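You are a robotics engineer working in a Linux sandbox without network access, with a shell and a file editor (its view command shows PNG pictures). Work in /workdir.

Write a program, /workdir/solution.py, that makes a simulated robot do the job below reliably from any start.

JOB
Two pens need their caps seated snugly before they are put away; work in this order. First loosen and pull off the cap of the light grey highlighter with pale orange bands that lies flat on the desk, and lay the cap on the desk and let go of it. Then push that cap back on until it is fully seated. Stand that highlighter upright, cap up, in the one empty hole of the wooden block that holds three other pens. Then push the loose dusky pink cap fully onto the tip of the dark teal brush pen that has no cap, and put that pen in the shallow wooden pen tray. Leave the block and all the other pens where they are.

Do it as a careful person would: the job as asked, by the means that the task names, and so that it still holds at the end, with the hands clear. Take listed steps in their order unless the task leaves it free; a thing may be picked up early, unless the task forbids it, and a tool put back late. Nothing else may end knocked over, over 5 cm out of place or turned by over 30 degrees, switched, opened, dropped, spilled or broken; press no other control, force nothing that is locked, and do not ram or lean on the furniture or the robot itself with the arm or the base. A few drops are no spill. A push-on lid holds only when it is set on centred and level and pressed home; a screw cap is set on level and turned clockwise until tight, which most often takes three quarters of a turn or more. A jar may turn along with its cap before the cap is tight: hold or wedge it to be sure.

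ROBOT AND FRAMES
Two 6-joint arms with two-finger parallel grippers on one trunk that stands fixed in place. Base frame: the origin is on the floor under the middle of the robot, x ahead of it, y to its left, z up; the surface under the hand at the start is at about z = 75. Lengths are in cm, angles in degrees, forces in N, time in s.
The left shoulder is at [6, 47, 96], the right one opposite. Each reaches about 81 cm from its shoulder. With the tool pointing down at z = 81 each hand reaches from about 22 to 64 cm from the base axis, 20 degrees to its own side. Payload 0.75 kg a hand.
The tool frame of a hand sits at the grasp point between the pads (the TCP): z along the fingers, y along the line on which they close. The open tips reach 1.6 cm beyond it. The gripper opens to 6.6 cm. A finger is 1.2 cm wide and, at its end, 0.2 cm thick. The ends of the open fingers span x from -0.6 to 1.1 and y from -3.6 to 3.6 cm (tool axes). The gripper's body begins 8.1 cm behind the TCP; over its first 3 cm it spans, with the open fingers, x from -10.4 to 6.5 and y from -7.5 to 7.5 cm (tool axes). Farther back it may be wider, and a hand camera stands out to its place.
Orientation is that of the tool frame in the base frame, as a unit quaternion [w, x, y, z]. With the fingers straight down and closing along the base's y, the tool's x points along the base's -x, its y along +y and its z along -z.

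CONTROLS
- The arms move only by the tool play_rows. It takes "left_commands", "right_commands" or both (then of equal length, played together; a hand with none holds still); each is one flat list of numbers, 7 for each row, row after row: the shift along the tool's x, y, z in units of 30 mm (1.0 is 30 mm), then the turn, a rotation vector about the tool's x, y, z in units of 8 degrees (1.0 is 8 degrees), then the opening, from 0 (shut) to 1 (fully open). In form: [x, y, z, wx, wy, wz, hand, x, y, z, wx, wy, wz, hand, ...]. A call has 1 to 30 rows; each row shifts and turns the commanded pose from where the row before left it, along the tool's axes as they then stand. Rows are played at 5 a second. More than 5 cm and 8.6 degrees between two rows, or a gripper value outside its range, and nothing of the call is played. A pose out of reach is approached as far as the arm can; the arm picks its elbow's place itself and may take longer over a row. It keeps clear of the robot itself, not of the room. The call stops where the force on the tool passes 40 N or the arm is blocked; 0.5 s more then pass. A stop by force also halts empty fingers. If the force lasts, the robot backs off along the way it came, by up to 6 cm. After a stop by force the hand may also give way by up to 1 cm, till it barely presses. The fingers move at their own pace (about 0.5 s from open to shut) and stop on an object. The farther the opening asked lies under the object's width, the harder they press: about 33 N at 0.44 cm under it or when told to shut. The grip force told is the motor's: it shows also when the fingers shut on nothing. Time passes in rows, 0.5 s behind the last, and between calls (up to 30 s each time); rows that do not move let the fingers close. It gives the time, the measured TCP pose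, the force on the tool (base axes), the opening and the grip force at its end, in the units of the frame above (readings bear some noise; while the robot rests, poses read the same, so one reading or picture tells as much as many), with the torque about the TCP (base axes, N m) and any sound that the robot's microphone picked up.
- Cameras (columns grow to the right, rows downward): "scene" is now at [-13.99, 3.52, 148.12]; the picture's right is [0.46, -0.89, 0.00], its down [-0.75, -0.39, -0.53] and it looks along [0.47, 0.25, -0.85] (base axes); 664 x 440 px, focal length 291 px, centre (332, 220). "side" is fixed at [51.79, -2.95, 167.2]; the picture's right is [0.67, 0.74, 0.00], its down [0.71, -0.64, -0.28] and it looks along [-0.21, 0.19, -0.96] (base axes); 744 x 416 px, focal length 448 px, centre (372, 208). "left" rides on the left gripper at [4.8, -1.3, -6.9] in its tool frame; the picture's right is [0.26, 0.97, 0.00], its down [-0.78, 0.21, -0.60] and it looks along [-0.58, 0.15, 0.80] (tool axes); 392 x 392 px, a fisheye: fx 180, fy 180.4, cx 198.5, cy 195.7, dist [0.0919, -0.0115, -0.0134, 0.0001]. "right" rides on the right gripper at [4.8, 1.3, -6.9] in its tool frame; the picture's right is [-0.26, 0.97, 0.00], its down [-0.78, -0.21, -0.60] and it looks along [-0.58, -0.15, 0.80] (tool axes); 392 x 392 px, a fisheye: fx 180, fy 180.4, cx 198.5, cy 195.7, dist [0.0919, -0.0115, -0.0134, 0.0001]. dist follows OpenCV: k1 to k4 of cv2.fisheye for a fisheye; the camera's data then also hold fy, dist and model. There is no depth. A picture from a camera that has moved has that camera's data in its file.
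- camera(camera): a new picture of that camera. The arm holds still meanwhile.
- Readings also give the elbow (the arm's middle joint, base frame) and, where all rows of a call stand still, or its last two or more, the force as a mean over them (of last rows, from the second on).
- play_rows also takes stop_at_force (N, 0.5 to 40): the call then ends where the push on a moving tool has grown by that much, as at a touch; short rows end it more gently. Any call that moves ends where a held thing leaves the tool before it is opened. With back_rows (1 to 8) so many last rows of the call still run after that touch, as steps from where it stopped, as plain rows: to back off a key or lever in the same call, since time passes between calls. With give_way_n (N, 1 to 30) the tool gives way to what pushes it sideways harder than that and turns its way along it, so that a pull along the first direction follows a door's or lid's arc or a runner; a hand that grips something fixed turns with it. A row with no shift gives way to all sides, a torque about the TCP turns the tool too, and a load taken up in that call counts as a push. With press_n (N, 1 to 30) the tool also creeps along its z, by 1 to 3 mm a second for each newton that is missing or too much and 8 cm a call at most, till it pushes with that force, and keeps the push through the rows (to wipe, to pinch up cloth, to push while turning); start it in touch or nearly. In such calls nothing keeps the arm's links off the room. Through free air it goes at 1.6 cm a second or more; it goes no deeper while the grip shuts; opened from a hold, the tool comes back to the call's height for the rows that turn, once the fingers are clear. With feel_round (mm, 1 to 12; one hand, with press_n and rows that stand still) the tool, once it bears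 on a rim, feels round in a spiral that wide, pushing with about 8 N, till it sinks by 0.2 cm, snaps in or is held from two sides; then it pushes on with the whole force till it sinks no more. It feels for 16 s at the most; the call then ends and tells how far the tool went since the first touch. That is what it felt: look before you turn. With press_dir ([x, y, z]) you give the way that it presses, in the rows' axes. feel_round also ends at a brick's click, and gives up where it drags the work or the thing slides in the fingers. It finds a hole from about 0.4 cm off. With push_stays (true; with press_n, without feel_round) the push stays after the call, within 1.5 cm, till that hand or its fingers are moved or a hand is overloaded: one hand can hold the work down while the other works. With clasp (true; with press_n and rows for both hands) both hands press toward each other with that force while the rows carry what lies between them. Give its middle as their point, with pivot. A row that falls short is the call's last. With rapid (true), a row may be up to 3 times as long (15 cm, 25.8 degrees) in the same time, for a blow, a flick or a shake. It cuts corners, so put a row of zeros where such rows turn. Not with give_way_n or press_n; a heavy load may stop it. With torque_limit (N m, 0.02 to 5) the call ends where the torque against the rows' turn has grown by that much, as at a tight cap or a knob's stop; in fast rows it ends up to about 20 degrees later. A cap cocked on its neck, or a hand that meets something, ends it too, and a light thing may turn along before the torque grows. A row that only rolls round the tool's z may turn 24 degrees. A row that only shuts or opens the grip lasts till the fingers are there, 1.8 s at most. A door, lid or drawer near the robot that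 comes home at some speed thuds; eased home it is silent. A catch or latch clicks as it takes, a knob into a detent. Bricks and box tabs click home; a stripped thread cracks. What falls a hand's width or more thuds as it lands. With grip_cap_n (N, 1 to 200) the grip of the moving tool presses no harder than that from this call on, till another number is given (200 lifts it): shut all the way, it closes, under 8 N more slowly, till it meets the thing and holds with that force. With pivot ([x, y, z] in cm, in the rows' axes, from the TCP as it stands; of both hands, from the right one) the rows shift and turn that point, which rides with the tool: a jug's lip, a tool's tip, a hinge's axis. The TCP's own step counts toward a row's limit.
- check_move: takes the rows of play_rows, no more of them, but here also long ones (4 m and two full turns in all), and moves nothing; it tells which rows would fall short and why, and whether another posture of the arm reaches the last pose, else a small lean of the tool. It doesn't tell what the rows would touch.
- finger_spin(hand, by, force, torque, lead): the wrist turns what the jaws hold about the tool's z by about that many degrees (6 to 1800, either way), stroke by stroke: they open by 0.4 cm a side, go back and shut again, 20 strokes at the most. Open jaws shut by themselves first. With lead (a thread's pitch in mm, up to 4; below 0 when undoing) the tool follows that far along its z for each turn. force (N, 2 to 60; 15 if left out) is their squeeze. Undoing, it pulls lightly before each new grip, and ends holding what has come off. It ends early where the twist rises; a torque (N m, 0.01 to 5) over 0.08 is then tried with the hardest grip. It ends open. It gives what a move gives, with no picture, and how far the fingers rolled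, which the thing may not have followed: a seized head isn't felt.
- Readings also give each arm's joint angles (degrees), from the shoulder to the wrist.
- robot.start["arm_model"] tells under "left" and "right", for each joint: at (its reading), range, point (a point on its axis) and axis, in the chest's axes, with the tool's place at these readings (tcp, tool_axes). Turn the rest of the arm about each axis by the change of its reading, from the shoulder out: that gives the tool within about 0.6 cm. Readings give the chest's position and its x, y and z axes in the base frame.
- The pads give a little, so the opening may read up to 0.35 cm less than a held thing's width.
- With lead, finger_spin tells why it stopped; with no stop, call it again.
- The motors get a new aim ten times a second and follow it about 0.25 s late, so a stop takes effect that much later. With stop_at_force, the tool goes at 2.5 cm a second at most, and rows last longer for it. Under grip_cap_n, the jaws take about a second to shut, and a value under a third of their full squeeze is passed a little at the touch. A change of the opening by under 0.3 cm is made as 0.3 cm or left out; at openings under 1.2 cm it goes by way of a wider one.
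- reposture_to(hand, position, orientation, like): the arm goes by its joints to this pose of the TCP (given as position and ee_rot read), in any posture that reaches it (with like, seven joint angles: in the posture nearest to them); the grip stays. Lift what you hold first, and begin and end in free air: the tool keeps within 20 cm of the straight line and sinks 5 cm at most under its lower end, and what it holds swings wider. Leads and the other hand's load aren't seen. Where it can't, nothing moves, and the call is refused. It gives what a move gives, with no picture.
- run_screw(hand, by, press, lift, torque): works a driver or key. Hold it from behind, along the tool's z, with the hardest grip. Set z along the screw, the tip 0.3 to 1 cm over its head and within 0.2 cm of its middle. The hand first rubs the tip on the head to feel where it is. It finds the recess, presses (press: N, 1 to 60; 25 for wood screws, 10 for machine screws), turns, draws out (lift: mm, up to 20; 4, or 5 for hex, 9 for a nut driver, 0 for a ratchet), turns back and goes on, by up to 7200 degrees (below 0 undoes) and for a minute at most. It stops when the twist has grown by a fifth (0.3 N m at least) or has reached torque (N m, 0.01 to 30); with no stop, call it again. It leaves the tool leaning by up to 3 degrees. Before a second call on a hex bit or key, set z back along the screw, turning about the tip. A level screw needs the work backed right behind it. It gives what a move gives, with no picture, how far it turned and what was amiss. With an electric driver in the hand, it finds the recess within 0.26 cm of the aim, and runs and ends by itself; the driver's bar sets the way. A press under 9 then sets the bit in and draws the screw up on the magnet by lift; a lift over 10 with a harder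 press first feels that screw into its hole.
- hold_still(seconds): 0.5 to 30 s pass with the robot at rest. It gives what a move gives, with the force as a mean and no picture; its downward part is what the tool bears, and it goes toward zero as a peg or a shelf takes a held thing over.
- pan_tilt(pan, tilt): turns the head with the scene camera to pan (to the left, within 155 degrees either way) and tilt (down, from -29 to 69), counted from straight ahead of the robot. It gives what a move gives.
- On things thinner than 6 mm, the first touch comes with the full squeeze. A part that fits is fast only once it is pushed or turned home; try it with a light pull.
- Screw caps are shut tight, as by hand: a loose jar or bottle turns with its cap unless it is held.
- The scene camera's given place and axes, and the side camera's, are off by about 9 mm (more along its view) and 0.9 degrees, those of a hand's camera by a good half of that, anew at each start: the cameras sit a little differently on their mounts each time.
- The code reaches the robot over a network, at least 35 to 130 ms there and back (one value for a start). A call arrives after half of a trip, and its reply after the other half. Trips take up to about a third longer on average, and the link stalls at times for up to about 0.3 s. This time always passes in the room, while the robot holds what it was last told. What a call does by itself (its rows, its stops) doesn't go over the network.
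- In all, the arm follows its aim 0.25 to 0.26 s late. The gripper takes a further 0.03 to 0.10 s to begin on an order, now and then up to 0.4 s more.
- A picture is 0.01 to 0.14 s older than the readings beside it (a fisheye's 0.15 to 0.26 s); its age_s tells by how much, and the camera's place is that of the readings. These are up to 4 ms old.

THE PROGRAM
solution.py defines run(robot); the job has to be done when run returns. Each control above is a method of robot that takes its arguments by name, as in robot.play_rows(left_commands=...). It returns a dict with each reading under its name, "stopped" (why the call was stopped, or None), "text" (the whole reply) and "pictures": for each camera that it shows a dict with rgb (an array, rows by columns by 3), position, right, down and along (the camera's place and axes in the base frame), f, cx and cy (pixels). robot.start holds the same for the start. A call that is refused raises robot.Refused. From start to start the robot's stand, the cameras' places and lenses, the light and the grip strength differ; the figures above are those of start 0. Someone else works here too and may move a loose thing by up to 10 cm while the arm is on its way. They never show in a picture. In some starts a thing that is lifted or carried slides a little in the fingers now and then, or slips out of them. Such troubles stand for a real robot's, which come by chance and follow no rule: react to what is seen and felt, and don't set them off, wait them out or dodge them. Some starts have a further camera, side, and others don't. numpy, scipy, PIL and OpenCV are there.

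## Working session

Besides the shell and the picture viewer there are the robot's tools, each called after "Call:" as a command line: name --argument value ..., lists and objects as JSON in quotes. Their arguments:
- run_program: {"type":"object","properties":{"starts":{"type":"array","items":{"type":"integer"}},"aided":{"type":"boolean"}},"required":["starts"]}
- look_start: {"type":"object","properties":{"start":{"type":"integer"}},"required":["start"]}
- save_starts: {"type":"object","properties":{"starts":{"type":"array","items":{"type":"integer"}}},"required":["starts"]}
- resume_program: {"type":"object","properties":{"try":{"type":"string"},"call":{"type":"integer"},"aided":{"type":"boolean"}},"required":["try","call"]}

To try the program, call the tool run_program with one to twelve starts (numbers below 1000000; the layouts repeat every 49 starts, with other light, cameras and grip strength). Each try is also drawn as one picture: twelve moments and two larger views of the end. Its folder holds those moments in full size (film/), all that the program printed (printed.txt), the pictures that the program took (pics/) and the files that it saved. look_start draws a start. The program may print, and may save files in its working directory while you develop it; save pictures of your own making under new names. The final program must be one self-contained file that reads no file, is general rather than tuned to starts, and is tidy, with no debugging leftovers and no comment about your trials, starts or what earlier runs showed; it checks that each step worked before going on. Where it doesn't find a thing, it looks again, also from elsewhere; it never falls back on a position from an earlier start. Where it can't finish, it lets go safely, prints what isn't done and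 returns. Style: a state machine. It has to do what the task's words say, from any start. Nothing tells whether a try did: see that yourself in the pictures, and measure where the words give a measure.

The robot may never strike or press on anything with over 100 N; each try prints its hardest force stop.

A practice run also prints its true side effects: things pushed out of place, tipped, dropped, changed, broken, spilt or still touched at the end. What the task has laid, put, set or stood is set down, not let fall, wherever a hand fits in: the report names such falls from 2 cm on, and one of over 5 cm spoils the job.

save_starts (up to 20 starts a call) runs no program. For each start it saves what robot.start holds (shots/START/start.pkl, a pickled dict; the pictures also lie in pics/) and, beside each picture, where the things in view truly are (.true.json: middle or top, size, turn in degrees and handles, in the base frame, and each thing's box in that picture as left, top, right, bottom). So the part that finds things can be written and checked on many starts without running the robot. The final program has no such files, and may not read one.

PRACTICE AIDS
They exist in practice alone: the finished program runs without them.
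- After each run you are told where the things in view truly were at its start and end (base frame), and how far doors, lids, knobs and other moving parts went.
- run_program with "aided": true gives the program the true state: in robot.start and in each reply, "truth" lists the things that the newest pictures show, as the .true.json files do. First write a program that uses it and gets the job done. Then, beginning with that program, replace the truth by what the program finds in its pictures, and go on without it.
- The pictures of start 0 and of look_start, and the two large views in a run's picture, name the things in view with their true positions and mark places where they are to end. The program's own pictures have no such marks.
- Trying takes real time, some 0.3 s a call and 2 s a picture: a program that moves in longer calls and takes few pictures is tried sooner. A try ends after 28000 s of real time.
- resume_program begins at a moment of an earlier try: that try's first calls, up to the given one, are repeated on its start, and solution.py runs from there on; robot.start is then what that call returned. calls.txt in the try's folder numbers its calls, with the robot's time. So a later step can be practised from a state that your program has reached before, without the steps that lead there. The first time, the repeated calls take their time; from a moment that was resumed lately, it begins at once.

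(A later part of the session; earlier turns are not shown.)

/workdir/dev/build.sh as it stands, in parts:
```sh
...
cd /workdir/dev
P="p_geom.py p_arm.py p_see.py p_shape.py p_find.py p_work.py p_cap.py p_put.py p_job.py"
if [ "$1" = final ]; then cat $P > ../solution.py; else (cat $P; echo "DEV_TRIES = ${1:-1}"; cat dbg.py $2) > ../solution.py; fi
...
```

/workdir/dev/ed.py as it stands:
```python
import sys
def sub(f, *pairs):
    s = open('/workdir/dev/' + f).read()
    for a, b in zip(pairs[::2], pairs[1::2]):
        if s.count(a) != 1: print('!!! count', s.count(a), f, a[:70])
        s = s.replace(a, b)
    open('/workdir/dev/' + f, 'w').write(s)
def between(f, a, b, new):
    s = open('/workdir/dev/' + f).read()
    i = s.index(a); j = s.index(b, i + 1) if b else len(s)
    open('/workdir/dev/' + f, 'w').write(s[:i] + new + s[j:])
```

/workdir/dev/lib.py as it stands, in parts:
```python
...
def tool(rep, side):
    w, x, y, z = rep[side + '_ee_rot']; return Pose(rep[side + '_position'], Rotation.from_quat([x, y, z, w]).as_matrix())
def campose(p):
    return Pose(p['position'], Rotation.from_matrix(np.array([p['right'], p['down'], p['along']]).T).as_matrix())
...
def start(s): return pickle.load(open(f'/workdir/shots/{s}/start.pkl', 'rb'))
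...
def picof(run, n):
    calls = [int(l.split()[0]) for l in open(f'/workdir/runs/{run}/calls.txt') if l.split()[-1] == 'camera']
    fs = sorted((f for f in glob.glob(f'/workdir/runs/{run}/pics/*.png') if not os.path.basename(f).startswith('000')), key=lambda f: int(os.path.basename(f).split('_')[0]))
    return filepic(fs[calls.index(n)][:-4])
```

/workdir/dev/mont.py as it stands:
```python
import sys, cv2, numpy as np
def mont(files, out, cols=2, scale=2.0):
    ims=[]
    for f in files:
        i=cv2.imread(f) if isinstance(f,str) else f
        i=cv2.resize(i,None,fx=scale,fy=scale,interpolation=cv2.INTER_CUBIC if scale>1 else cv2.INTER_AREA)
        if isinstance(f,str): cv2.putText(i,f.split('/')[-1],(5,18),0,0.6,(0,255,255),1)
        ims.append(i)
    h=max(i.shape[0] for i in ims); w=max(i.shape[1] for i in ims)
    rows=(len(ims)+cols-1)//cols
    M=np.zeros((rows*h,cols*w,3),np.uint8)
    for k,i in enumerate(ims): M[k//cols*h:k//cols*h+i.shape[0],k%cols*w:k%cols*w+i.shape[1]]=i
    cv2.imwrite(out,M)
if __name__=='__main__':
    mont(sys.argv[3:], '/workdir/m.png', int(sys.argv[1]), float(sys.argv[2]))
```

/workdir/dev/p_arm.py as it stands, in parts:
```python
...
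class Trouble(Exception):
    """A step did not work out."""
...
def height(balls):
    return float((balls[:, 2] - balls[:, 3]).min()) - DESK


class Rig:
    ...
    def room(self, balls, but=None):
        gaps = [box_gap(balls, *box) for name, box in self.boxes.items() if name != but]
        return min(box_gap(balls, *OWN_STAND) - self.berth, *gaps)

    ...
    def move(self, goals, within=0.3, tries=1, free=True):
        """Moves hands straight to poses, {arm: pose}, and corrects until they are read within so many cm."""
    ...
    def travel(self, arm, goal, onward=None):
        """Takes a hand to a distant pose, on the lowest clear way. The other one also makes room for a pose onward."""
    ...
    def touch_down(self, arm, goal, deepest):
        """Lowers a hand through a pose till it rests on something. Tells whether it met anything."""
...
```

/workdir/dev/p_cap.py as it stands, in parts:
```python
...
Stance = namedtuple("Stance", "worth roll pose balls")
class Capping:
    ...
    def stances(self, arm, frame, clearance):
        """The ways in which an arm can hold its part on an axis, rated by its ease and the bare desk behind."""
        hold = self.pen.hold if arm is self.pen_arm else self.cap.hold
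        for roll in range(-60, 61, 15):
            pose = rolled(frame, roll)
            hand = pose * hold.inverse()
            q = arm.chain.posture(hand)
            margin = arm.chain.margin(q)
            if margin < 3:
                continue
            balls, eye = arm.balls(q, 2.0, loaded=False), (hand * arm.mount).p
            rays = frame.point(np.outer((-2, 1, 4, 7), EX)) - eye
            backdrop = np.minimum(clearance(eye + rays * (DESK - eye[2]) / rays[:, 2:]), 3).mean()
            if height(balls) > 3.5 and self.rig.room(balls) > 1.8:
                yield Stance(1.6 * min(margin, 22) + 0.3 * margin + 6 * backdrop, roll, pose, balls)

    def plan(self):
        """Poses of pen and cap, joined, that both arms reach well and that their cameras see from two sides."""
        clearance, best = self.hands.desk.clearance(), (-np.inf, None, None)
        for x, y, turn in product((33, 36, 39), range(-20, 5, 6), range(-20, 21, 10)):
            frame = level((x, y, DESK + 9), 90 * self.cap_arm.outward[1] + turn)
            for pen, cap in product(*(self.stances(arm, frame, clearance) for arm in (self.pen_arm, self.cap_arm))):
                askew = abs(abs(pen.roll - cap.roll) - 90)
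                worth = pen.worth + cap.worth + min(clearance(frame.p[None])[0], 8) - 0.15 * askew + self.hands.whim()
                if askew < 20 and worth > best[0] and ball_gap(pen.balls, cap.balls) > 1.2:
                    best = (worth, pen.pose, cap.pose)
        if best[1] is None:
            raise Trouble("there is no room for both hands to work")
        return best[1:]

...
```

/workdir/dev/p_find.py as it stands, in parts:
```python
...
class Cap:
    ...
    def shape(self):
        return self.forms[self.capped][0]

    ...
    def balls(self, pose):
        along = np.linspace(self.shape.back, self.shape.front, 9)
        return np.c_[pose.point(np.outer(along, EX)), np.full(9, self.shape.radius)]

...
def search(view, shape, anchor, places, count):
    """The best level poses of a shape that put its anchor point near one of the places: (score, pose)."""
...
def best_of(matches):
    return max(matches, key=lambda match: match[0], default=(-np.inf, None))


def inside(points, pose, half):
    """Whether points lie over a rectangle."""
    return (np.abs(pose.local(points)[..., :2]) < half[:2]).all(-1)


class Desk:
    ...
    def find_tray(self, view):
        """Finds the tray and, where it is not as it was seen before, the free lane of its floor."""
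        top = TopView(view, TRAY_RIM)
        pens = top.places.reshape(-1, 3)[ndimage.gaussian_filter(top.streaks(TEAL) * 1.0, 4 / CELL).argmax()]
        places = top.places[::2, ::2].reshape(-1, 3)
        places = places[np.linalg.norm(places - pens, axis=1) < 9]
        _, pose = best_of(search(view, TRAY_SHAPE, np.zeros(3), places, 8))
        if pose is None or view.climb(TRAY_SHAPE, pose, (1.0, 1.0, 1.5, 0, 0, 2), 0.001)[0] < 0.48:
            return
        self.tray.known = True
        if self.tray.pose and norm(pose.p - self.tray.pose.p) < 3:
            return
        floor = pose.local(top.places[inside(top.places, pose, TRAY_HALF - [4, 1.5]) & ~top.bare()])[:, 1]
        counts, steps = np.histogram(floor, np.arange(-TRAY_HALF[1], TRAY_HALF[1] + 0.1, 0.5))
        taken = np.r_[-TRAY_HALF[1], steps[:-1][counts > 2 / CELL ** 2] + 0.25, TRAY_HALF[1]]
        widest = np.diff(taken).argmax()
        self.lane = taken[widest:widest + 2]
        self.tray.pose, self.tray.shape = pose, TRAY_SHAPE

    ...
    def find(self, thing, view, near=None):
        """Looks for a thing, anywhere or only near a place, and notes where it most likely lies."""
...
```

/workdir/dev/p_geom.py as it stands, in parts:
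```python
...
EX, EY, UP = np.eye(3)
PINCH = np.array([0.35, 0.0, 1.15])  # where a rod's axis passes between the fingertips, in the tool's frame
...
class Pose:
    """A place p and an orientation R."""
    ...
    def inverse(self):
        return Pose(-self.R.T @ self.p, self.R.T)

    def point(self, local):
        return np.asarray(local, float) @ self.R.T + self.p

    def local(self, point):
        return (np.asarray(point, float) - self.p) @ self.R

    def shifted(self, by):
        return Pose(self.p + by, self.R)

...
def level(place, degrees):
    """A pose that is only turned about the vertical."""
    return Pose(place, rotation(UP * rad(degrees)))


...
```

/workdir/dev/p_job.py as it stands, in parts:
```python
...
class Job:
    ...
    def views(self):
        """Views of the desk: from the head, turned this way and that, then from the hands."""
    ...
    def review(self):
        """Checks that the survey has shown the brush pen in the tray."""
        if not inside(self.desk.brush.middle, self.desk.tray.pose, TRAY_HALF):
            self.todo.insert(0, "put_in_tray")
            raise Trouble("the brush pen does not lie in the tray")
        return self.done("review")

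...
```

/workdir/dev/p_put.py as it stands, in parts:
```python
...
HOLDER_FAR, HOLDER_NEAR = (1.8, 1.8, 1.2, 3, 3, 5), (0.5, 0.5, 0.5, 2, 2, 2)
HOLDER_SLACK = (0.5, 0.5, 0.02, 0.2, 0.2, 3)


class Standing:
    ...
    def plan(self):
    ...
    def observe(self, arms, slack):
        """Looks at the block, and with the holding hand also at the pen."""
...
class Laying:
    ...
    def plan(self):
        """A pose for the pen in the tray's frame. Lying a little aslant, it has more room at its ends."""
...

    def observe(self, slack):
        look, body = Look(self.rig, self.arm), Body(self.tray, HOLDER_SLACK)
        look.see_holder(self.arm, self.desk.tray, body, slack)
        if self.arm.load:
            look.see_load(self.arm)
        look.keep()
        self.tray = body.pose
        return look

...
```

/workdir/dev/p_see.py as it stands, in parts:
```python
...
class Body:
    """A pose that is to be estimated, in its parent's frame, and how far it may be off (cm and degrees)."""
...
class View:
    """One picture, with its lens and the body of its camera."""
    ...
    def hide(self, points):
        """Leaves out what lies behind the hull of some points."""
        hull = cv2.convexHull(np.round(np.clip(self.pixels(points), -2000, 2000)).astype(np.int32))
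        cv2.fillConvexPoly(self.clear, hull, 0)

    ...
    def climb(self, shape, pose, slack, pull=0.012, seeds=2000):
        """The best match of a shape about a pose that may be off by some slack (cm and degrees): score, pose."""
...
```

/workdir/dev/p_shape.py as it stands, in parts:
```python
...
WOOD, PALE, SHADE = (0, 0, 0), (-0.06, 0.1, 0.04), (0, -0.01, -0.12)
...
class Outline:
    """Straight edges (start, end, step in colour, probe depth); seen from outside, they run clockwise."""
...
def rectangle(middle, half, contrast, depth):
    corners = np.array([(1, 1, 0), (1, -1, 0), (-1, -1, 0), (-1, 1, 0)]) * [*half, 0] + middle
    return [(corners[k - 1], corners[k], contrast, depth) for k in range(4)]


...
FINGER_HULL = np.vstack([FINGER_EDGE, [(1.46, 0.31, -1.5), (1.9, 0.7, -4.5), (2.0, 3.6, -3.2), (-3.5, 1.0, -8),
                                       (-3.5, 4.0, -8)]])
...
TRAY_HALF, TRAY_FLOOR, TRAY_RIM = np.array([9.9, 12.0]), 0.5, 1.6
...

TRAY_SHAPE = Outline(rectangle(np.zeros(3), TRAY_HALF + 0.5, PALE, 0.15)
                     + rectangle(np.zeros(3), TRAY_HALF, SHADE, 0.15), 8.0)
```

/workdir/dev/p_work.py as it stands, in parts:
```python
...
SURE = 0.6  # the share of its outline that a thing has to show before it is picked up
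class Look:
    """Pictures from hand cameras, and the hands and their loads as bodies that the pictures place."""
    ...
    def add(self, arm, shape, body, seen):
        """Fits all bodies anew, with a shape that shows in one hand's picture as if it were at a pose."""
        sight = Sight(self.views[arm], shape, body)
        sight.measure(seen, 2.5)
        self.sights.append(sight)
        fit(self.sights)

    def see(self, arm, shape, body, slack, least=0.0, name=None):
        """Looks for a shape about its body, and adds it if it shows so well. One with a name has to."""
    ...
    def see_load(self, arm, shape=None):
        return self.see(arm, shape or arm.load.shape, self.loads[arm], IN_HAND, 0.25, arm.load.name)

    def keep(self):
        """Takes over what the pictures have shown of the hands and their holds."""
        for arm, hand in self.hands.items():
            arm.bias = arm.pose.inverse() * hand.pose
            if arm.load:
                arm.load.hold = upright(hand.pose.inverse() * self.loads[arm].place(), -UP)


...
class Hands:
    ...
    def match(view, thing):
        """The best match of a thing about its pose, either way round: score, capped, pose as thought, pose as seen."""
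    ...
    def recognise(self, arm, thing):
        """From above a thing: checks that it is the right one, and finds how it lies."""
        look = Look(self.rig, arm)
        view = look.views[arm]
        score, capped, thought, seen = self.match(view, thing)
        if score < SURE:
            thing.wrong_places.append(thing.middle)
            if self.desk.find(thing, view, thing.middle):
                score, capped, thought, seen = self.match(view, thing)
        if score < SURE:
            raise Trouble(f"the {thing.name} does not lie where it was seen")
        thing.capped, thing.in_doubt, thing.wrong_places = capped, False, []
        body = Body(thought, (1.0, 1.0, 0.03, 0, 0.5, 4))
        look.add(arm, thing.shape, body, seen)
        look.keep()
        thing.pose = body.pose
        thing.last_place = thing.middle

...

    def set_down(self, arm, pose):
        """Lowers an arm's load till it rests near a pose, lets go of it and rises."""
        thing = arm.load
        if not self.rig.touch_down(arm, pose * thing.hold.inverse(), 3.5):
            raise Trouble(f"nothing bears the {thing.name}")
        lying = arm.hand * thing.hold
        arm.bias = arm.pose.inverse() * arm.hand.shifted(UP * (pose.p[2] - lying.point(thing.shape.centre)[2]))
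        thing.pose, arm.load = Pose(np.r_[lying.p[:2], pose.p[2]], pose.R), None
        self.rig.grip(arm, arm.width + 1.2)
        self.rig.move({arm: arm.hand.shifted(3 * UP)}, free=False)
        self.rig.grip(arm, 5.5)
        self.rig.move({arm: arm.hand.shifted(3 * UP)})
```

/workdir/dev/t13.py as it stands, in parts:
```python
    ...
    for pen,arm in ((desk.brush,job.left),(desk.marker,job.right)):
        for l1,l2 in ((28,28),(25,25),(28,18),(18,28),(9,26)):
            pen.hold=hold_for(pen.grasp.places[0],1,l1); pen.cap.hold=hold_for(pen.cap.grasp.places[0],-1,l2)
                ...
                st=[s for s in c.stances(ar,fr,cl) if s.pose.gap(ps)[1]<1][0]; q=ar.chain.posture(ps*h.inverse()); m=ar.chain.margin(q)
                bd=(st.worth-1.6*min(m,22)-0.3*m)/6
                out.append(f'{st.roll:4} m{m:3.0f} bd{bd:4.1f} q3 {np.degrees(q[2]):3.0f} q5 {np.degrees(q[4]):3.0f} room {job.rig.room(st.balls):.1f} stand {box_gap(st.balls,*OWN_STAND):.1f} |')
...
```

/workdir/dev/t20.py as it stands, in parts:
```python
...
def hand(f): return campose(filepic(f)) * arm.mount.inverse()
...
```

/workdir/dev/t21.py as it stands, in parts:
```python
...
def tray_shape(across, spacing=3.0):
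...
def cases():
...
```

```bash
cd /workdir/dev; export OMP_NUM_THREADS=1; PYTHONPATH=. python - <<'E'
from ed import *
sub('p_cap.py', '''            if height(balls) > 3.5 and self.rig.room(balls) > 1.8:
                yield Stance(1.6 * min(margin, 22) + 0.3 * margin + 6 * backdrop, roll, pose, balls)
''', '''            room = min(self.rig.room(balls), 4.5)
            if height(balls) > 3.5 and room > 1.8:
                yield Stance(1.6 * min(margin, 22) + 0.3 * margin + 6 * backdrop + 4 * room, roll, pose, balls)
''', 'product((33, 36, 39), range(-20, 5, 6)', 'product((35, 38, 41), range(-20, 5, 6)',
'''rated by its ease and the bare desk behind."""''', '''rated by ease, room and the bare desk behind."""''')
E
sed -i 's/bd=(st.worth-1.6\*min(m,22)-0.3\*m)\/6/bd=(st.worth-1.6*min(m,22)-0.3*m-4*min(job.rig.room(st.balls),4.5))\/6/; s/((28,28),(25,25),(28,18),(18,28),(9,26))/((28,28),(31,26),(25,25),(18,28),(9,26))/' t13.py; python t13.py
```

```text
022_start12 [50.46  6.65 80.8 ]
  brush pen    28 28 [38. -8. 84.] -80   60 m 25 bd 2.1 q3  87 q5  45 room 3.3 stand 4.8 |  -15 m 36 bd 3.0 q3  87 q5  64 room 13.6 stand 17.3 | 1.6
  brush pen    31 26 [38. -8. 84.] -80   60 m 26 bd 2.0 q3  90 q5  42 room 3.5 stand 5.0 |  -15 m 35 bd 3.0 q3  86 q5  65 room 13.3 stand 17.3 | 1.7
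  brush pen    25 25 [38. -8. 84.] -90   60 m 23 bd 1.9 q3  92 q5  38 room 4.2 stand 5.7 |  -15 m 39 bd 3.0 q3  92 q5  58 room 13.9 stand 16.5 | 1.6
  brush pen    18 28 [41. -8. 84.] -90   60 m 21 bd 2.0 q3  82 q5  41 room 5.5 stand 7.0 |  -15 m 36 bd 3.0 q3  87 q5  60 room 13.0 stand 19.3 | 1.6
  brush pen    9 26 [38. -8. 84.] -110   30 m 20 bd 3.0 q3  72 q5  39 room 8.9 stand 10.4 |  -45 m 33 bd 2.5 q3  92 q5  70 room 14.0 stand 15.9 | 1.4
  highlighter  28 28 [38. -8. 84.] 110   30 m 22 bd 3.0 q3  65 q5  90 room 11.1 stand 18.7 |  -45 m 21 bd 2.6 q3  79 q5  44 room 3.4 stand 4.9 | 1.7
  highlighter  31 26 [38. -8. 84.] 110   30 m 22 bd 2.8 q3  67 q5  89 room 11.5 stand 18.7 |  -45 m 20 bd 2.7 q3  77 q5  47 room 3.4 stand 4.9 | 1.7
  highlighter  25 25 [38. -8. 84.] 110   30 m 21 bd 3.0 q3  62 q5  92 room 10.7 stand 18.7 |  -45 m 20 bd 2.8 q3  75 q5  48 room 3.4 stand 4.9 | 1.6
  highlighter  18 28 [ 38. -14.  84.] 90   15 m 43 bd 2.9 q3  98 q5  62 room 15.1 stand 16.6 |  -60 m 20 bd 1.3 q3  76 q5  36 room 4.2 stand 5.7 | 1.6
  highlighter  9 26 [35. -8. 84.] 110  -60 m 25 bd 1.8 q3 132 q5  40 room 3.0 stand 4.5 |   30 m 24 bd 3.0 q3  68 q5  56 room 5.9 stand 12.5 | 1.5
022_start8 [50.26  2.71 80.8 ]
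  brush pen    28 28 [ 38. -14.  84.] -90   60 m 20 bd 1.7 q3  76 q5  35 room 4.2 stand 5.7 |  -30 m 36 bd 3.0 q3  92 q5  73 room 14.5 stand 17.3 | 1.7
  brush pen    31 26 [38. -8. 84.] -80   60 m 26 bd 1.8 q3  90 q5  42 room 3.5 stand 5.0 |  -15 m 35 bd 3.0 q3  86 q5  65 room 10.3 stand 17.3 | 1.7
  brush pen    25 25 [38. -8. 84.] -90   60 m 23 bd 1.6 q3  92 q5  38 room 4.2 stand 5.7 |  -15 m 39 bd 2.9 q3  92 q5  58 room 10.9 stand 16.5 | 1.6
  brush pen    18 28 [ 38. -14.  84.] -110   30 m 20 bd 3.0 q3  58 q5  38 room 8.3 stand 10.9 |  -45 m 37 bd 2.5 q3 101 q5  71 room 14.0 stand 15.5 | 1.5
  brush pen    9 26 [38. -8. 84.] -110   30 m 20 bd 2.8 q3  72 q5  39 room 8.9 stand 10.4 |  -45 m 33 bd 2.7 q3  92 q5  70 room 10.3 stand 15.9 | 1.4
  highlighter  28 28 [ 38. -14.  84.] 90   30 m 37 bd 2.7 q3  93 q5  73 room 15.2 stand 17.3 |  -60 m 20 bd 1.2 q3  76 q5  36 room 4.2 stand 5.7 | 1.6
  highlighter  31 26 [ 38. -14.  84.] 90   15 m 41 bd 2.8 q3 105 q5  56 room 14.8 stand 16.3 |  -60 m 19 bd 1.0 q3  74 q5  37 room 4.3 stand 5.8 | 1.7
  highlighter  25 25 [ 38. -14.  84.] 90   30 m 36 bd 3.0 q3  91 q5  74 room 14.6 stand 17.4 |  -60 m 19 bd 0.9 q3  73 q5  39 room 4.2 stand 5.7 | 1.6
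  highlighter  18 28 [ 38. -14.  84.] 90   30 m 35 bd 2.9 q3  86 q5  78 room 13.4 stand 17.4 |  -60 m 20 bd 1.2 q3  76 q5  36 room 4.2 stand 5.7 | 1.6
  highlighter  9 26 [ 38. -14.  84.] 90   30 m 32 bd 2.7 q3  80 q5  84 room 12.0 stand 17.4 |  -60 m 19 bd 1.0 q3  74 q5  37 room 4.3 stand 5.8 | 1.4
022_start10 [52.71 -3.62 80.8 ]
  brush pen    28 28 [ 38. -14.  84.] -90   60 m 20 bd 1.5 q3  76 q5  35 room 4.2 stand 5.7 |  -30 m 36 bd 3.0 q3  92 q5  73 room 10.4 stand 17.3 | 1.7
  brush pen    31 26 [ 38. -14.  84.] -90   60 m 18 bd 1.8 q3  78 q5  33 room 4.1 stand 5.6 |  -30 m 36 bd 3.0 q3  91 q5  74 room 10.1 stand 17.4 | 1.7
  brush pen    25 25 [ 41. -14.  84.] -110   30 m 18 bd 2.8 q3  57 q5  34 room 6.8 stand 14.1 |  -45 m 32 bd 3.0 q3  90 q5  76 room 9.6 stand 19.1 | 1.6
  brush pen    18 28 [ 38. -14.  84.] -110   30 m 20 bd 3.0 q3  58 q5  38 room 9.4 stand 10.9 |  -45 m 37 bd 2.5 q3 101 q5  71 room 11.5 stand 15.5 | 1.5
  brush pen    9 26 [41. -8. 84.] -110   30 m 25 bd 2.6 q3  66 q5  41 room 8.0 stand 13.1 |  -45 m 28 bd 2.2 q3  83 q5  74 room 4.7 stand 18.9 | 1.4
  highlighter  28 28 [ 35. -20.  84.] 70   45 m 43 bd 2.2 q3 114 q5  71 room 10.9 stand 12.4 |  -30 m 12 bd 3.0 q3  46 q5  36 room 7.2 stand 8.7 | 1.7
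  highlighter  31 26 [ 38. -14.  84.] 90   30 m 37 bd 2.2 q3  95 q5  72 room 11.3 stand 17.3 |  -60 m 19 bd 0.6 q3  74 q5  37 room 4.3 stand 5.8 | 1.7
  highlighter  25 25 [ 38. -14.  84.] 80   45 m 32 bd 1.5 q3  90 q5  81 room 10.2 stand 17.1 |  -30 m 16 bd 3.0 q3  64 q5  31 room 8.3 stand 9.8 | 1.6
  highlighter  18 28 [ 38. -14.  84.] 90   30 m 35 bd 2.2 q3  86 q5  78 room 9.6 stand 17.4 |  -60 m 20 bd 0.4 q3  76 q5  36 room 4.2 stand 5.7 | 1.6
  highlighter  9 26 [ 38. -14.  84.] 80   45 m 27 bd 2.3 q3  76 q5  93 room 7.6 stand 17.1 |  -30 m 14 bd 3.0 q3  65 q5  29 room 8.4 stand 9.9 | 1.5
```

```bash
cd /workdir/dev; export OMP_NUM_THREADS=1; PYTHONPATH=. python - <<'E'
from ed import *
sub('p_cap.py', '''            room = min(self.rig.room(balls), 4.5)
            if height(balls) > 3.5 and room > 1.8:
                yield Stance(1.6 * min(margin, 22) + 0.3 * margin + 6 * backdrop + 4 * room, roll, pose, balls)
''', '''            room = min(self.rig.room(balls), 3.8)
            if height(balls) > 3.5 and room > 1.8:
                yield Stance(2.4 * min(margin, 20) + 0.3 * margin + 6 * backdrop + 4 * room, roll, pose, balls)
''')
E
sed -i 's/1.6\*min(m,22)/2.4*min(m,20)/; s/,4.5))\/6/,3.8))\/6/' t13.py; python t13.py | cut -c1-150
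```

```text
022_start12 [50.46  6.65 80.8 ]
  brush pen    28 28 [ 38. -14.  84.] -90   60 m 20 bd 1.7 q3  76 q5  35 room 4.2 stand 5.7 |  -30 m 36 bd 3.0 q3  92 q5  73 room 15.8 stand 17.3 | 1.
  brush pen    31 26 [38. -8. 84.] -80   60 m 26 bd 2.0 q3  90 q5  42 room 3.5 stand 5.0 |  -15 m 35 bd 3.0 q3  86 q5  65 room 13.3 stand 17.3 | 1.8
  brush pen    25 25 [38. -8. 84.] -90   60 m 23 bd 1.9 q3  92 q5  38 room 4.2 stand 5.7 |  -15 m 39 bd 3.0 q3  92 q5  58 room 13.9 stand 16.5 | 1.6
  brush pen    18 28 [38. -8. 84.] -90   60 m 24 bd 1.7 q3  86 q5  44 room 3.8 stand 5.3 |  -15 m 40 bd 3.0 q3  94 q5  56 room 14.3 stand 16.4 | 1.6
  brush pen    9 26 [38. -8. 84.] -110   30 m 20 bd 3.0 q3  72 q5  39 room 8.9 stand 10.4 |  -45 m 33 bd 2.5 q3  92 q5  70 room 14.0 stand 15.9 | 1.4
  highlighter  28 28 [38. -8. 84.] 110   30 m 22 bd 3.0 q3  65 q5  90 room 11.1 stand 18.7 |  -45 m 21 bd 2.6 q3  79 q5  44 room 3.4 stand 4.9 | 1.7
  highlighter  31 26 [38. -8. 84.] 110   30 m 22 bd 2.8 q3  67 q5  89 room 11.5 stand 18.7 |  -45 m 20 bd 2.7 q3  77 q5  47 room 3.4 stand 4.9 | 1.7
  highlighter  25 25 [38. -8. 84.] 110   30 m 21 bd 3.0 q3  62 q5  92 room 10.7 stand 18.7 |  -45 m 20 bd 2.8 q3  75 q5  48 room 3.4 stand 4.9 | 1.6
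  highlighter  18 28 [ 38. -14.  84.] 90   15 m 43 bd 2.9 q3  98 q5  62 room 15.1 stand 16.6 |  -60 m 20 bd 1.3 q3  76 q5  36 room 4.2 stand 5.7 | 1.6
  highlighter  9 26 [35. -8. 84.] 110  -60 m 25 bd 1.8 q3 132 q5  40 room 3.0 stand 4.5 |   30 m 24 bd 3.0 q3  68 q5  56 room 5.9 stand 12.5 | 1.5
022_start8 [50.26  2.71 80.8 ]
  brush pen    28 28 [ 38. -14.  84.] -90   60 m 20 bd 1.7 q3  76 q5  35 room 4.2 stand 5.7 |  -30 m 36 bd 3.0 q3  92 q5  73 room 14.5 stand 17.3 | 1.
  brush pen    31 26 [38. -8. 84.] -80   60 m 26 bd 1.8 q3  90 q5  42 room 3.5 stand 5.0 |  -15 m 35 bd 3.0 q3  86 q5  65 room 10.3 stand 17.3 | 1.7
  brush pen    25 25 [38. -8. 84.] -90   60 m 23 bd 1.6 q3  92 q5  38 room 4.2 stand 5.7 |  -15 m 39 bd 2.9 q3  92 q5  58 room 10.9 stand 16.5 | 1.6
  brush pen    18 28 [ 38. -14.  84.] -110   30 m 20 bd 3.0 q3  58 q5  38 room 8.3 stand 10.9 |  -45 m 37 bd 2.5 q3 101 q5  71 room 14.0 stand 15.5 | 
  brush pen    9 26 [38. -8. 84.] -110   30 m 20 bd 2.8 q3  72 q5  39 room 8.9 stand 10.4 |  -45 m 33 bd 2.7 q3  92 q5  70 room 10.3 stand 15.9 | 1.4
  highlighter  28 28 [ 38. -14.  84.] 90   30 m 37 bd 2.7 q3  93 q5  73 room 15.2 stand 17.3 |  -60 m 20 bd 1.2 q3  76 q5  36 room 4.2 stand 5.7 | 1.7
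  highlighter  31 26 [ 38. -14.  84.] 90   15 m 41 bd 2.8 q3 105 q5  56 room 14.8 stand 16.3 |  -60 m 19 bd 1.0 q3  74 q5  37 room 4.3 stand 5.8 | 1.7
  highlighter  25 25 [ 38. -14.  84.] 90   30 m 36 bd 3.0 q3  91 q5  74 room 14.6 stand 17.4 |  -60 m 19 bd 0.9 q3  73 q5  39 room 4.2 stand 5.7 | 1.6
  highlighter  18 28 [ 38. -14.  84.] 90   30 m 35 bd 2.9 q3  86 q5  78 room 13.4 stand 17.4 |  -60 m 20 bd 1.2 q3  76 q5  36 room 4.2 stand 5.7 | 1.6
  highlighter  9 26 [ 38. -14.  84.] 90   30 m 32 bd 2.7 q3  80 q5  84 room 12.0 stand 17.4 |  -60 m 19 bd 1.0 q3  74 q5  37 room 4.3 stand 5.8 | 1.5
022_start10 [52.71 -3.62 80.8 ]
  brush pen    28 28 [ 38. -14.  84.] -90   60 m 20 bd 1.5 q3  76 q5  35 room 4.2 stand 5.7 |  -30 m 36 bd 3.0 q3  92 q5  73 room 10.4 stand 17.3 | 1.
  brush pen    31 26 [ 38. -14.  84.] -90   60 m 18 bd 1.8 q3  78 q5  33 room 4.1 stand 5.6 |  -30 m 36 bd 3.0 q3  91 q5  74 room 10.1 stand 17.4 | 1.
  brush pen    25 25 [ 41. -14.  84.] -110   30 m 18 bd 2.8 q3  57 q5  34 room 6.8 stand 14.1 |  -45 m 32 bd 3.0 q3  90 q5  76 room 9.6 stand 19.1 | 1
  brush pen    18 28 [ 38. -14.  84.] -110   30 m 20 bd 3.0 q3  58 q5  38 room 9.4 stand 10.9 |  -45 m 37 bd 2.5 q3 101 q5  71 room 11.5 stand 15.5 | 
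  brush pen    9 26 [ 35. -14.  84.] -110   30 m 18 bd 3.0 q3  54 q5  49 room 6.4 stand 7.9 |  -45 m 40 bd 1.6 q3 106 q5  69 room 11.5 stand 13.0 | 1.
  highlighter  28 28 [ 38. -14.  84.] 90   30 m 37 bd 2.2 q3  93 q5  73 room 10.9 stand 17.3 |  -60 m 20 bd 0.4 q3  76 q5  36 room 4.2 stand 5.7 | 1.7
  highlighter  31 26 [ 38. -14.  84.] 90   30 m 37 bd 2.2 q3  95 q5  72 room 11.3 stand 17.3 |  -60 m 19 bd 0.6 q3  74 q5  37 room 4.3 stand 5.8 | 1.7
  highlighter  25 25 [ 38. -14.  84.] 90   30 m 36 bd 2.2 q3  91 q5  74 room 10.5 stand 17.4 |  -60 m 19 bd 0.8 q3  73 q5  39 room 4.2 stand 5.7 | 1.6
  highlighter  18 28 [ 38. -14.  84.] 90   30 m 35 bd 2.2 q3  86 q5  78 room 9.6 stand 17.4 |  -60 m 20 bd 0.4 q3  76 q5  36 room 4.2 stand 5.7 | 1.6
  highlighter  9 26 [ 38. -14.  84.] 90   30 m 32 bd 2.3 q3  80 q5  84 room 8.6 stand 17.4 |  -60 m 19 bd 0.6 q3  74 q5  37 room 4.3 stand 5.8 | 1.5
```

```bash
cd /workdir/runs/031_start1480; sed -n 74,100p calls.txt | tr '\n' ';'; echo; cd pics; for f in 099 101 105 108; do python -c "
import json; p=json.load(open('${f}_left.json')); print(p['position'], p['along'])"; done; python ../../../dev/mont.py 5 0.95 099_left.png 101_left.png 105_left.png 108_left.png 163_left.png; sed -n '/^== lay_cap/,/^== stand/p' ../../032_start1480/log.txt | grep -E "place|pinch|move|travel" | cut -c1-150 | head -30
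```

```text
74 177.4 s play_rows;75 179.1 s play_rows;76 181.9 s play_rows;77 181.9 s camera;78 184.5 s play_rows;79 184.6 s camera;80 186.3 s play_rows;81 189.1 s play_rows;82 189.2 s camera;83 190.9 s play_rows;84 193.7 s play_rows;85 193.8 s camera;86 195.9 s play_rows;87 198.3 s play_rows;88 199.3 s play_rows;89 200.2 s play_rows;90 201.0 s reposture_to;91 201.8 s reposture_to;92 202.9 s hold_still;93 204.5 s play_rows;94 207.3 s play_rows;95 213.8 s play_rows;96 220.5 s play_rows;97 224.5 s play_rows;98 226.9 s play_rows;99 228.7 s play_rows;100 230.6 s play_rows;
[33.28, -8.68, 90.76] [-0.14, 0.1201, -0.9828]
[33.17, -8.55, 92.44] [-0.155, 0.1389, -0.9781]
[33.22, -8.41, 87.77] [-0.1529, 0.1508, -0.9767]
[32.95, -8.8, 85.57] [-0.1603, 0.1565, -0.9746]
  place [28.1  -7.56 75.55] hd 60.0 el 0.0
   travel 59 l to [29.07 -5.84 78.9 ] err [-0.03  0.14 -0.02] margin 23 [57. 47. 73. 32. 51. 99.]
   move 60 l err [ 0.04  0.07 -0.03] 0.5deg at [29.12 -5.77 78.05]
   move 61 l err [ 0.15  0.03 -0.17] 0.5deg at [29.22 -5.81 77.46]
   move 62 l err [ 0.09  0.03 -0.02] 0.4deg at [29.16 -5.81 77.16]
   move 63 l err [ 0.06  0.09 -0.07] 0.3deg at [29.13 -5.75 76.65]
   move 64 l err [ 0.03  0.09 -0.11] 0.3deg at [29.11 -5.75 76.16]
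   move 65 l err [ 0.05  0.14 -0.06] 0.4deg at [29.12 -5.7  75.76]
   move 66 l err [ 0.05  0.16 -0.13] 0.4deg at [29.13 -5.68 75.25]
   move 67 l err [0.18 0.06 0.35] 0.4deg at [29.25 -5.78 75.27]
   move 68 l err [ 0.21 -0.14  0.78] 0.5deg at [29.28 -5.98 75.26]
   move 71 l err [ 0.19 -0.09  0.5 ] 0.7deg at [29.58 -5.97 78.89]
   move 73 l err [0.21 0.07 0.22] 0.5deg at [29.84 -5.95 82.11]
   travel 75 r to [ 36.17 -21.58  84.29] err [ 0.07  0.19 -0.28] margin 42 [ 22.  28. 102.  38.  72.  99.]
   travel 76 l to [30.1  -6.15 83.55] err [-0.17 -0.01 -0.1 ] margin 26 [ 57.  44.  68.  30.  58. 104.]
  pinch highlighter's cap left 19.6 hold at 2.10 y 0.00 deep -0.00 lean 28.0 yaw 0.0 roll 0
   move 79 l err [ 0.03  0.13 -0.15] 0.6deg at [30.54 -6.11 78.9 ]
   move 82 l err [ 0.18  0.04 -0.06] 0.2deg at [30.66 -6.21 76.79]
   move 85 l err [ 0.03  0.08 -0.23] 0.1deg at [30.51 -6.18 76.32]
   move 86 l err [0.02 0.02 0.31] 0.1deg at [30.5  -6.24 75.76]
   move 89 l err [0.02 0.05 0.15] 0.0deg at [30.12 -5.94 80.33]
   travel 91 r to [ 36.16 -25.49  89.14] err [ 0.14 -0.05 -0.36] margin 46 [ 16.  22. 103.  35.  80.  99.]
   travel 95 l to [ 35.87 -11.74  84.11] err [-0.02  0.16 -0.21] margin 22 [  74.   48.   79.  -95.   37. -137.]
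   travel 96 r to [ 38.74 -21.7   82.72] err [ 0.28 -0.1   0.44] margin 36 [ 21.  34.  93.  33.  76. 102.]
   move 100 r err [ 0.06 -0.01 -0.  ] 0.3deg at [ 35.72 -20.05  83.94]
   move 103 r err [ 0.05  0.01 -0.01] 0.1deg at [ 35.96 -20.03  84.04]
   move 106 r err [0.03 0.01 0.02] 0.3deg at [ 35.88 -19.12  84.12]
   move 109 r err [ 0.03 -0.05  0.03] 0.1deg at [ 35.83 -17.94  84.33]
   move 114 r err [ 0.06 -0.11 -0.02] 0.4deg at [ 36.07 -17.21  84.26]
   move 127 l err [ 0.07  0.1  -0.18] 0.2deg at [30.47 -9.13 87.03]
```

View /workdir/m.png

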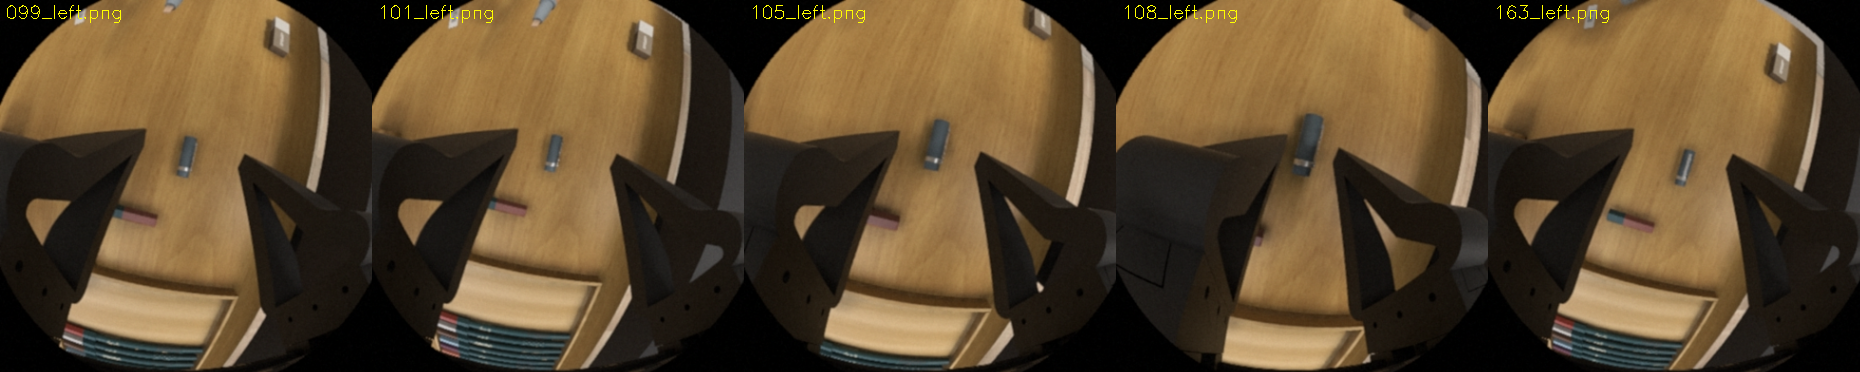

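```bash
cd /workdir/dev; export OMP_NUM_THREADS=1; PYTHONPATH=. python - <<'E'
from ed import *
between('p_shape.py', 'TRAY_SHAPE = Outline', None, '''def tray_shape(start, end, spacing):
    """The tray's rim, from where to where across it. Its origin is the middle of the rim."""
    edges = []
    for half, contrast in ((TRAY_HALF + 0.5, PALE), (TRAY_HALF, SHADE)):
        low, high = max(start, -half[1]), min(end, half[1])
        part = rectangle(EY * (low + high) / 2, (half[0], (high - low) / 2), contrast, 0.15)
        edges += [edge for edge in part if edge[0][1] != edge[1][1] or abs(edge[0][1]) > half[1] - 0.01]
    return Outline(edges, spacing)
''')
sub('p_find.py', '''        _, pose = best_of(search(view, TRAY_SHAPE, np.zeros(3), places, 8))
        if pose is None or view.climb(TRAY_SHAPE, pose, (1.0, 1.0, 1.5, 0, 0, 2), 0.001)[0] < 0.48:
''', '''        rim = tray_shape(-np.inf, np.inf, 8.0)
        _, pose = best_of(search(view, rim, np.zeros(3), places, 8))
        if pose is None or view.climb(rim, pose, (1.0, 1.0, 1.5, 0, 0, 2), 0.001)[0] < 0.48:
''', '''self.tray.pose, self.tray.shape = pose, TRAY_SHAPE''', '''self.tray.pose, self.tray.shape = pose, tray_shape(*(self.lane + [-1.5, 1.5]), 3.0)''')
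sub('p_work.py', '''            thing.wrong_places.append(thing.middle)
            if self.desk.find(thing, view, thing.middle):
                score, capped, thought, seen = self.match(view, thing)
''', '''            thing.in_doubt = True
            score, capped, thought, seen = self.match(view, thing)
        if score < SURE:
            thing.wrong_places.append(thing.middle)
            if self.desk.find(thing, view, thing.middle):
                score, capped, thought, seen = self.match(view, thing)
''', '''    def set_down(self, arm, pose):
        """Lowers an arm's load till it rests near a pose, lets go of it and rises."""
        thing = arm.load
        if not self.rig.touch_down(arm, pose * thing.hold.inverse(), 3.5):
            raise Trouble(f"nothing bears the {thing.name}")
        lying = arm.hand * thing.hold
        arm.bias = arm.pose.inverse() * arm.hand.shifted(UP * (pose.p[2] - lying.point(thing.shape.centre)[2]))
        thing.pose''', '''    def set_down(self, arm, pose):
        self.lower(arm, pose)
        self.release(arm, pose)

    def lower(self, arm, pose):
        """Lowers an arm's load till it rests near a pose. Tells how far above that pose the fingers hold it."""
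        goal = pose * arm.load.hold.inverse()
        if not self.rig.touch_down(arm, goal, 3.5):
            raise Trouble(f"nothing bears the {arm.load.name}")
        return arm.hand.point(PINCH)[2] - goal.point(PINCH)[2]

    def release(self, arm, pose):
        """Lets go of a load that rests near a pose, and rises."""
        thing = arm.load
        lying = arm.hand * thing.hold
        arm.bias = arm.pose.inverse() * arm.hand.shifted(UP * (pose.p[2] - lying.point(thing.shape.centre)[2]))
        thing.pose''')
between('p_put.py', '''    def observe(self, slack):
        look, body = Look(self.rig, self.arm), Body(self.tray''', None, '''    def observe(self, slack, sweep=(0,)):
        """Looks at the rim around the free lane, starting from several places across the tray."""
        look, tray = Look(self.rig, self.arm), self.desk.tray
        score, seen = best_of(look.views[self.arm].climb(tray.shape, self.tray.shifted(by * self.tray.R[:, 1]), slack)
                              for by in sweep)
        if score < 0.33:
            raise Trouble("the tray does not show where it should be")
        body = Body(self.tray, (*slack[:2], *HOLDER_SLACK[2:]))
        look.add(self.arm, tray.shape, body, seen)
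        if self.arm.load:
            look.see_load(self.arm)
        look.keep()
        self.tray = body.pose
        return look

    def lay(self):
        """Comes down by sight, and lets go only where it feels the floor and not the rim."""
        rig, arm, pen, place = self.rig, self.arm, self.pen, self.plan()

        def hand_at(above):
            return (self.tray * place).shifted(above * UP) * pen.hold.inverse()

        rig.travel(arm, hand_at(7.0), hand_at(0))
        for _ in range(2):
            for above, *search_in in ((4.0, TRAY_FAR, SWEEP), (2.6, TRAY_FAR, SWEEP), (1.5, HOLDER_NEAR)):
                self.observe(*search_in)
                rig.move({arm: hand_at(above)}, 0.15, 2)
            self.observe(HOLDER_NEAR)
            rig.move({arm: hand_at(1.4)}, 0.15, 2)
            if self.hands.lower(arm, self.tray * place) < 0.95:
                self.hands.release(arm, self.tray * place)
                return self.check()
            rig.move({arm: hand_at(7.0)}, free=False)
        raise Trouble(f"the {pen.name} does not go down into the tray")

    def check(self):
        """From above the tray: that the capped pen lies within its walls."""
        pen = self.pen
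        look, body = self.observe(TRAY_FAR, SWEEP), Body(pen.pose, (1, 1, 0.3, 0, 3, 5))
        look.see(self.arm, pen.shape, body, (1, 1, 0.3, 0, 2, 4), 0.45, pen.name)
        pen.pose = body.pose
        pen.last_place = pen.middle
        if not inside(pen.balls(pen.pose)[:, :3], self.tray, TRAY_HALF + 0.2).all():
            raise Trouble(f"the {pen.name} lies on the tray's rim")
''')
sub('p_put.py', '''HOLDER_SLACK = (0.5, 0.5, 0.02, 0.2, 0.2, 3)
''', '''HOLDER_SLACK = (0.5, 0.5, 0.02, 0.2, 0.2, 3)
TRAY_FAR, SWEEP = (1.6, 1.0, 1.0, 2, 2, 3), (0, -1.5, 1.5, -3, 3)
''')
sub('p_job.py', '''        if not inside(self.desk.brush.middle, self.desk.tray.pose, TRAY_HALF):
''', '''        pen = self.desk.brush
        if not inside(pen.balls(pen.pose)[:, :3], self.desk.tray.pose, TRAY_HALF + [0.8, 0]).all():
''', "the survey has shown the brush pen in the tray", "the survey has shown the whole brush pen in the tray")
E
cat > t23.py <<'E'
from lib import *
from t21 import cases
from multiprocessing import Pool
def one(c):
    run, n, t, w, k = c
    p = picof(run, n)
    st = start(0); m = tool(st, 'left').inverse() * campose(st['pictures']['left'])
    v = View(p, Body(campose(p))); hand = campose(p) * m.inverse()
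    for sign in (1, -1): v.hide(hand.point((FINGER_HULL + EY * w / 2) * [1, sign, 1]))
    pose = level(t[2:5], t[5]); lane = np.array(t[:2])
    new = tray_shape(*(lane + [-1.5, 1.5]), 3.0); mark = np.array([0, np.sign(lane.mean()) * 9, 0])
    ref = best_of(v.climb(new, pose.shifted(pose.R[:, 1] * y), (1, 1, 1, 2, 2, 3), pull=0.002, seeds=3000) for y in (-3, -1.5, 0, 1.5, 3))
    res = []; t0 = time.process_time()
    for dx, dy in ((3, 0), (2, 3), (-2, -3), (2, -3), (-2, 3)):
        pr = Pose(ref[1].point([dx, dy, 0.5 * np.sign(dx)]), pose.R)
        sc, got = best_of(v.climb(new, pr.shifted(by * pr.R[:, 1]), TRAY_FAR) for by in SWEEP)
        res.append((sc, *np.abs(ref[1].local(got.point(mark)) - mark)))
    return c, ref[0], np.array(res), (time.process_time() - t0) / 5
if __name__ == '__main__':
    for c, s, o, t in Pool(4).map(one, [c for c in cases() if c[4] in (0, 3)]):
        print(c[0], c[1], c[4], round(s, 2), f'min {o[:,0].min():.2f} worst xyz', o[:, 1:].max(0), round(t, 1))
E
time python t23.py
```

```text
029_start4 430 0 0.51 min 0.48 worst xyz [0.62 8.45 0.33] 1.3
029_start4 446 3 0.72 min 0.67 worst xyz [0.79 0.23 0.31] 1.2
029_start6 360 0 0.65 min 0.64 worst xyz [0.2  0.05 0.13] 1.4
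029_start6 376 3 0.78 min 0.76 worst xyz [0.25 0.08 0.29] 1.2
029_start8 319 0 0.62 min 0.58 worst xyz [0.53 0.24 0.31] 1.3
029_start8 336 3 0.84 min 0.82 worst xyz [0.43 0.17 0.35] 1.2
029_start9 343 0 0.61 min 0.58 worst xyz [0.31 0.72 0.91] 1.3
029_start9 358 3 0.83 min 0.80 worst xyz [0.26 0.14 0.46] 1.2
030_start31 288 0 0.68 min 0.67 worst xyz [1.26 0.32 1.56] 1.2
030_start31 301 3 0.71 min 0.67 worst xyz [0.4  0.1  0.56] 1.2
030_start32 297 0 0.61 min 0.60 worst xyz [0.09 0.19 0.38] 1.2
030_start32 313 3 0.81 min 0.78 worst xyz [0.28 0.21 0.14] 1.2
030_start33 273 0 0.57 min 0.55 worst xyz [0.36 0.3  0.32] 1.2
030_start33 288 3 0.76 min 0.74 worst xyz [0.23 0.36 0.41] 1.2
030_start34 327 0 0.63 min 0.60 worst xyz [1.19 0.26 1.11] 1.1
030_start34 344 3 0.75 min 0.73 worst xyz [0.39 0.14 0.37] 1.1
030_start35 287 0 0.45 min 0.43 worst xyz [0.44 8.08 0.29] 1.1
030_start35 303 3 0.74 min 0.58 worst xyz [0.55 0.35 0.25] 1.2
030_start36 285 0 0.69 min 0.64 worst xyz [0.37 0.2  0.46] 1.2
030_start36 300 3 0.78 min 0.68 worst xyz [0.44 0.1  0.27] 1.2
030_start37 273 0 0.69 min 0.68 worst xyz [0.11 0.07 0.2 ] 1.1
030_start37 291 3 0.76 min 0.72 worst xyz [0.19 0.12 0.31] 1.1
030_start38 287 0 0.56 min 0.54 worst xyz [0.38 0.06 0.31] 1.1
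030_start38 302 3 0.71 min 0.71 worst xyz [0.53 0.13 0.16] 1.2
032_start1480 270 0 0.64 min 0.64 worst xyz [0.61 0.19 0.25] 1.2
032_start1480 286 3 0.82 min 0.80 worst xyz [0.42 0.1  0.21] 1.1
032_start255 302 0 0.49 min 0.45 worst xyz [0.38 0.13 0.5 ] 1.1
032_start255 316 3 0.75 min 0.73 worst xyz [0.26 0.04 0.45] 1.1
032_start39 341 0 0.6 min 0.57 worst xyz [0.17 0.85 1.39] 1.1
032_start39 356 3 0.75 min 0.74 worst xyz [0.4  0.16 0.19] 1.1
real	1m56.048s
user	3m41.587s
sys	0m6.612s
```

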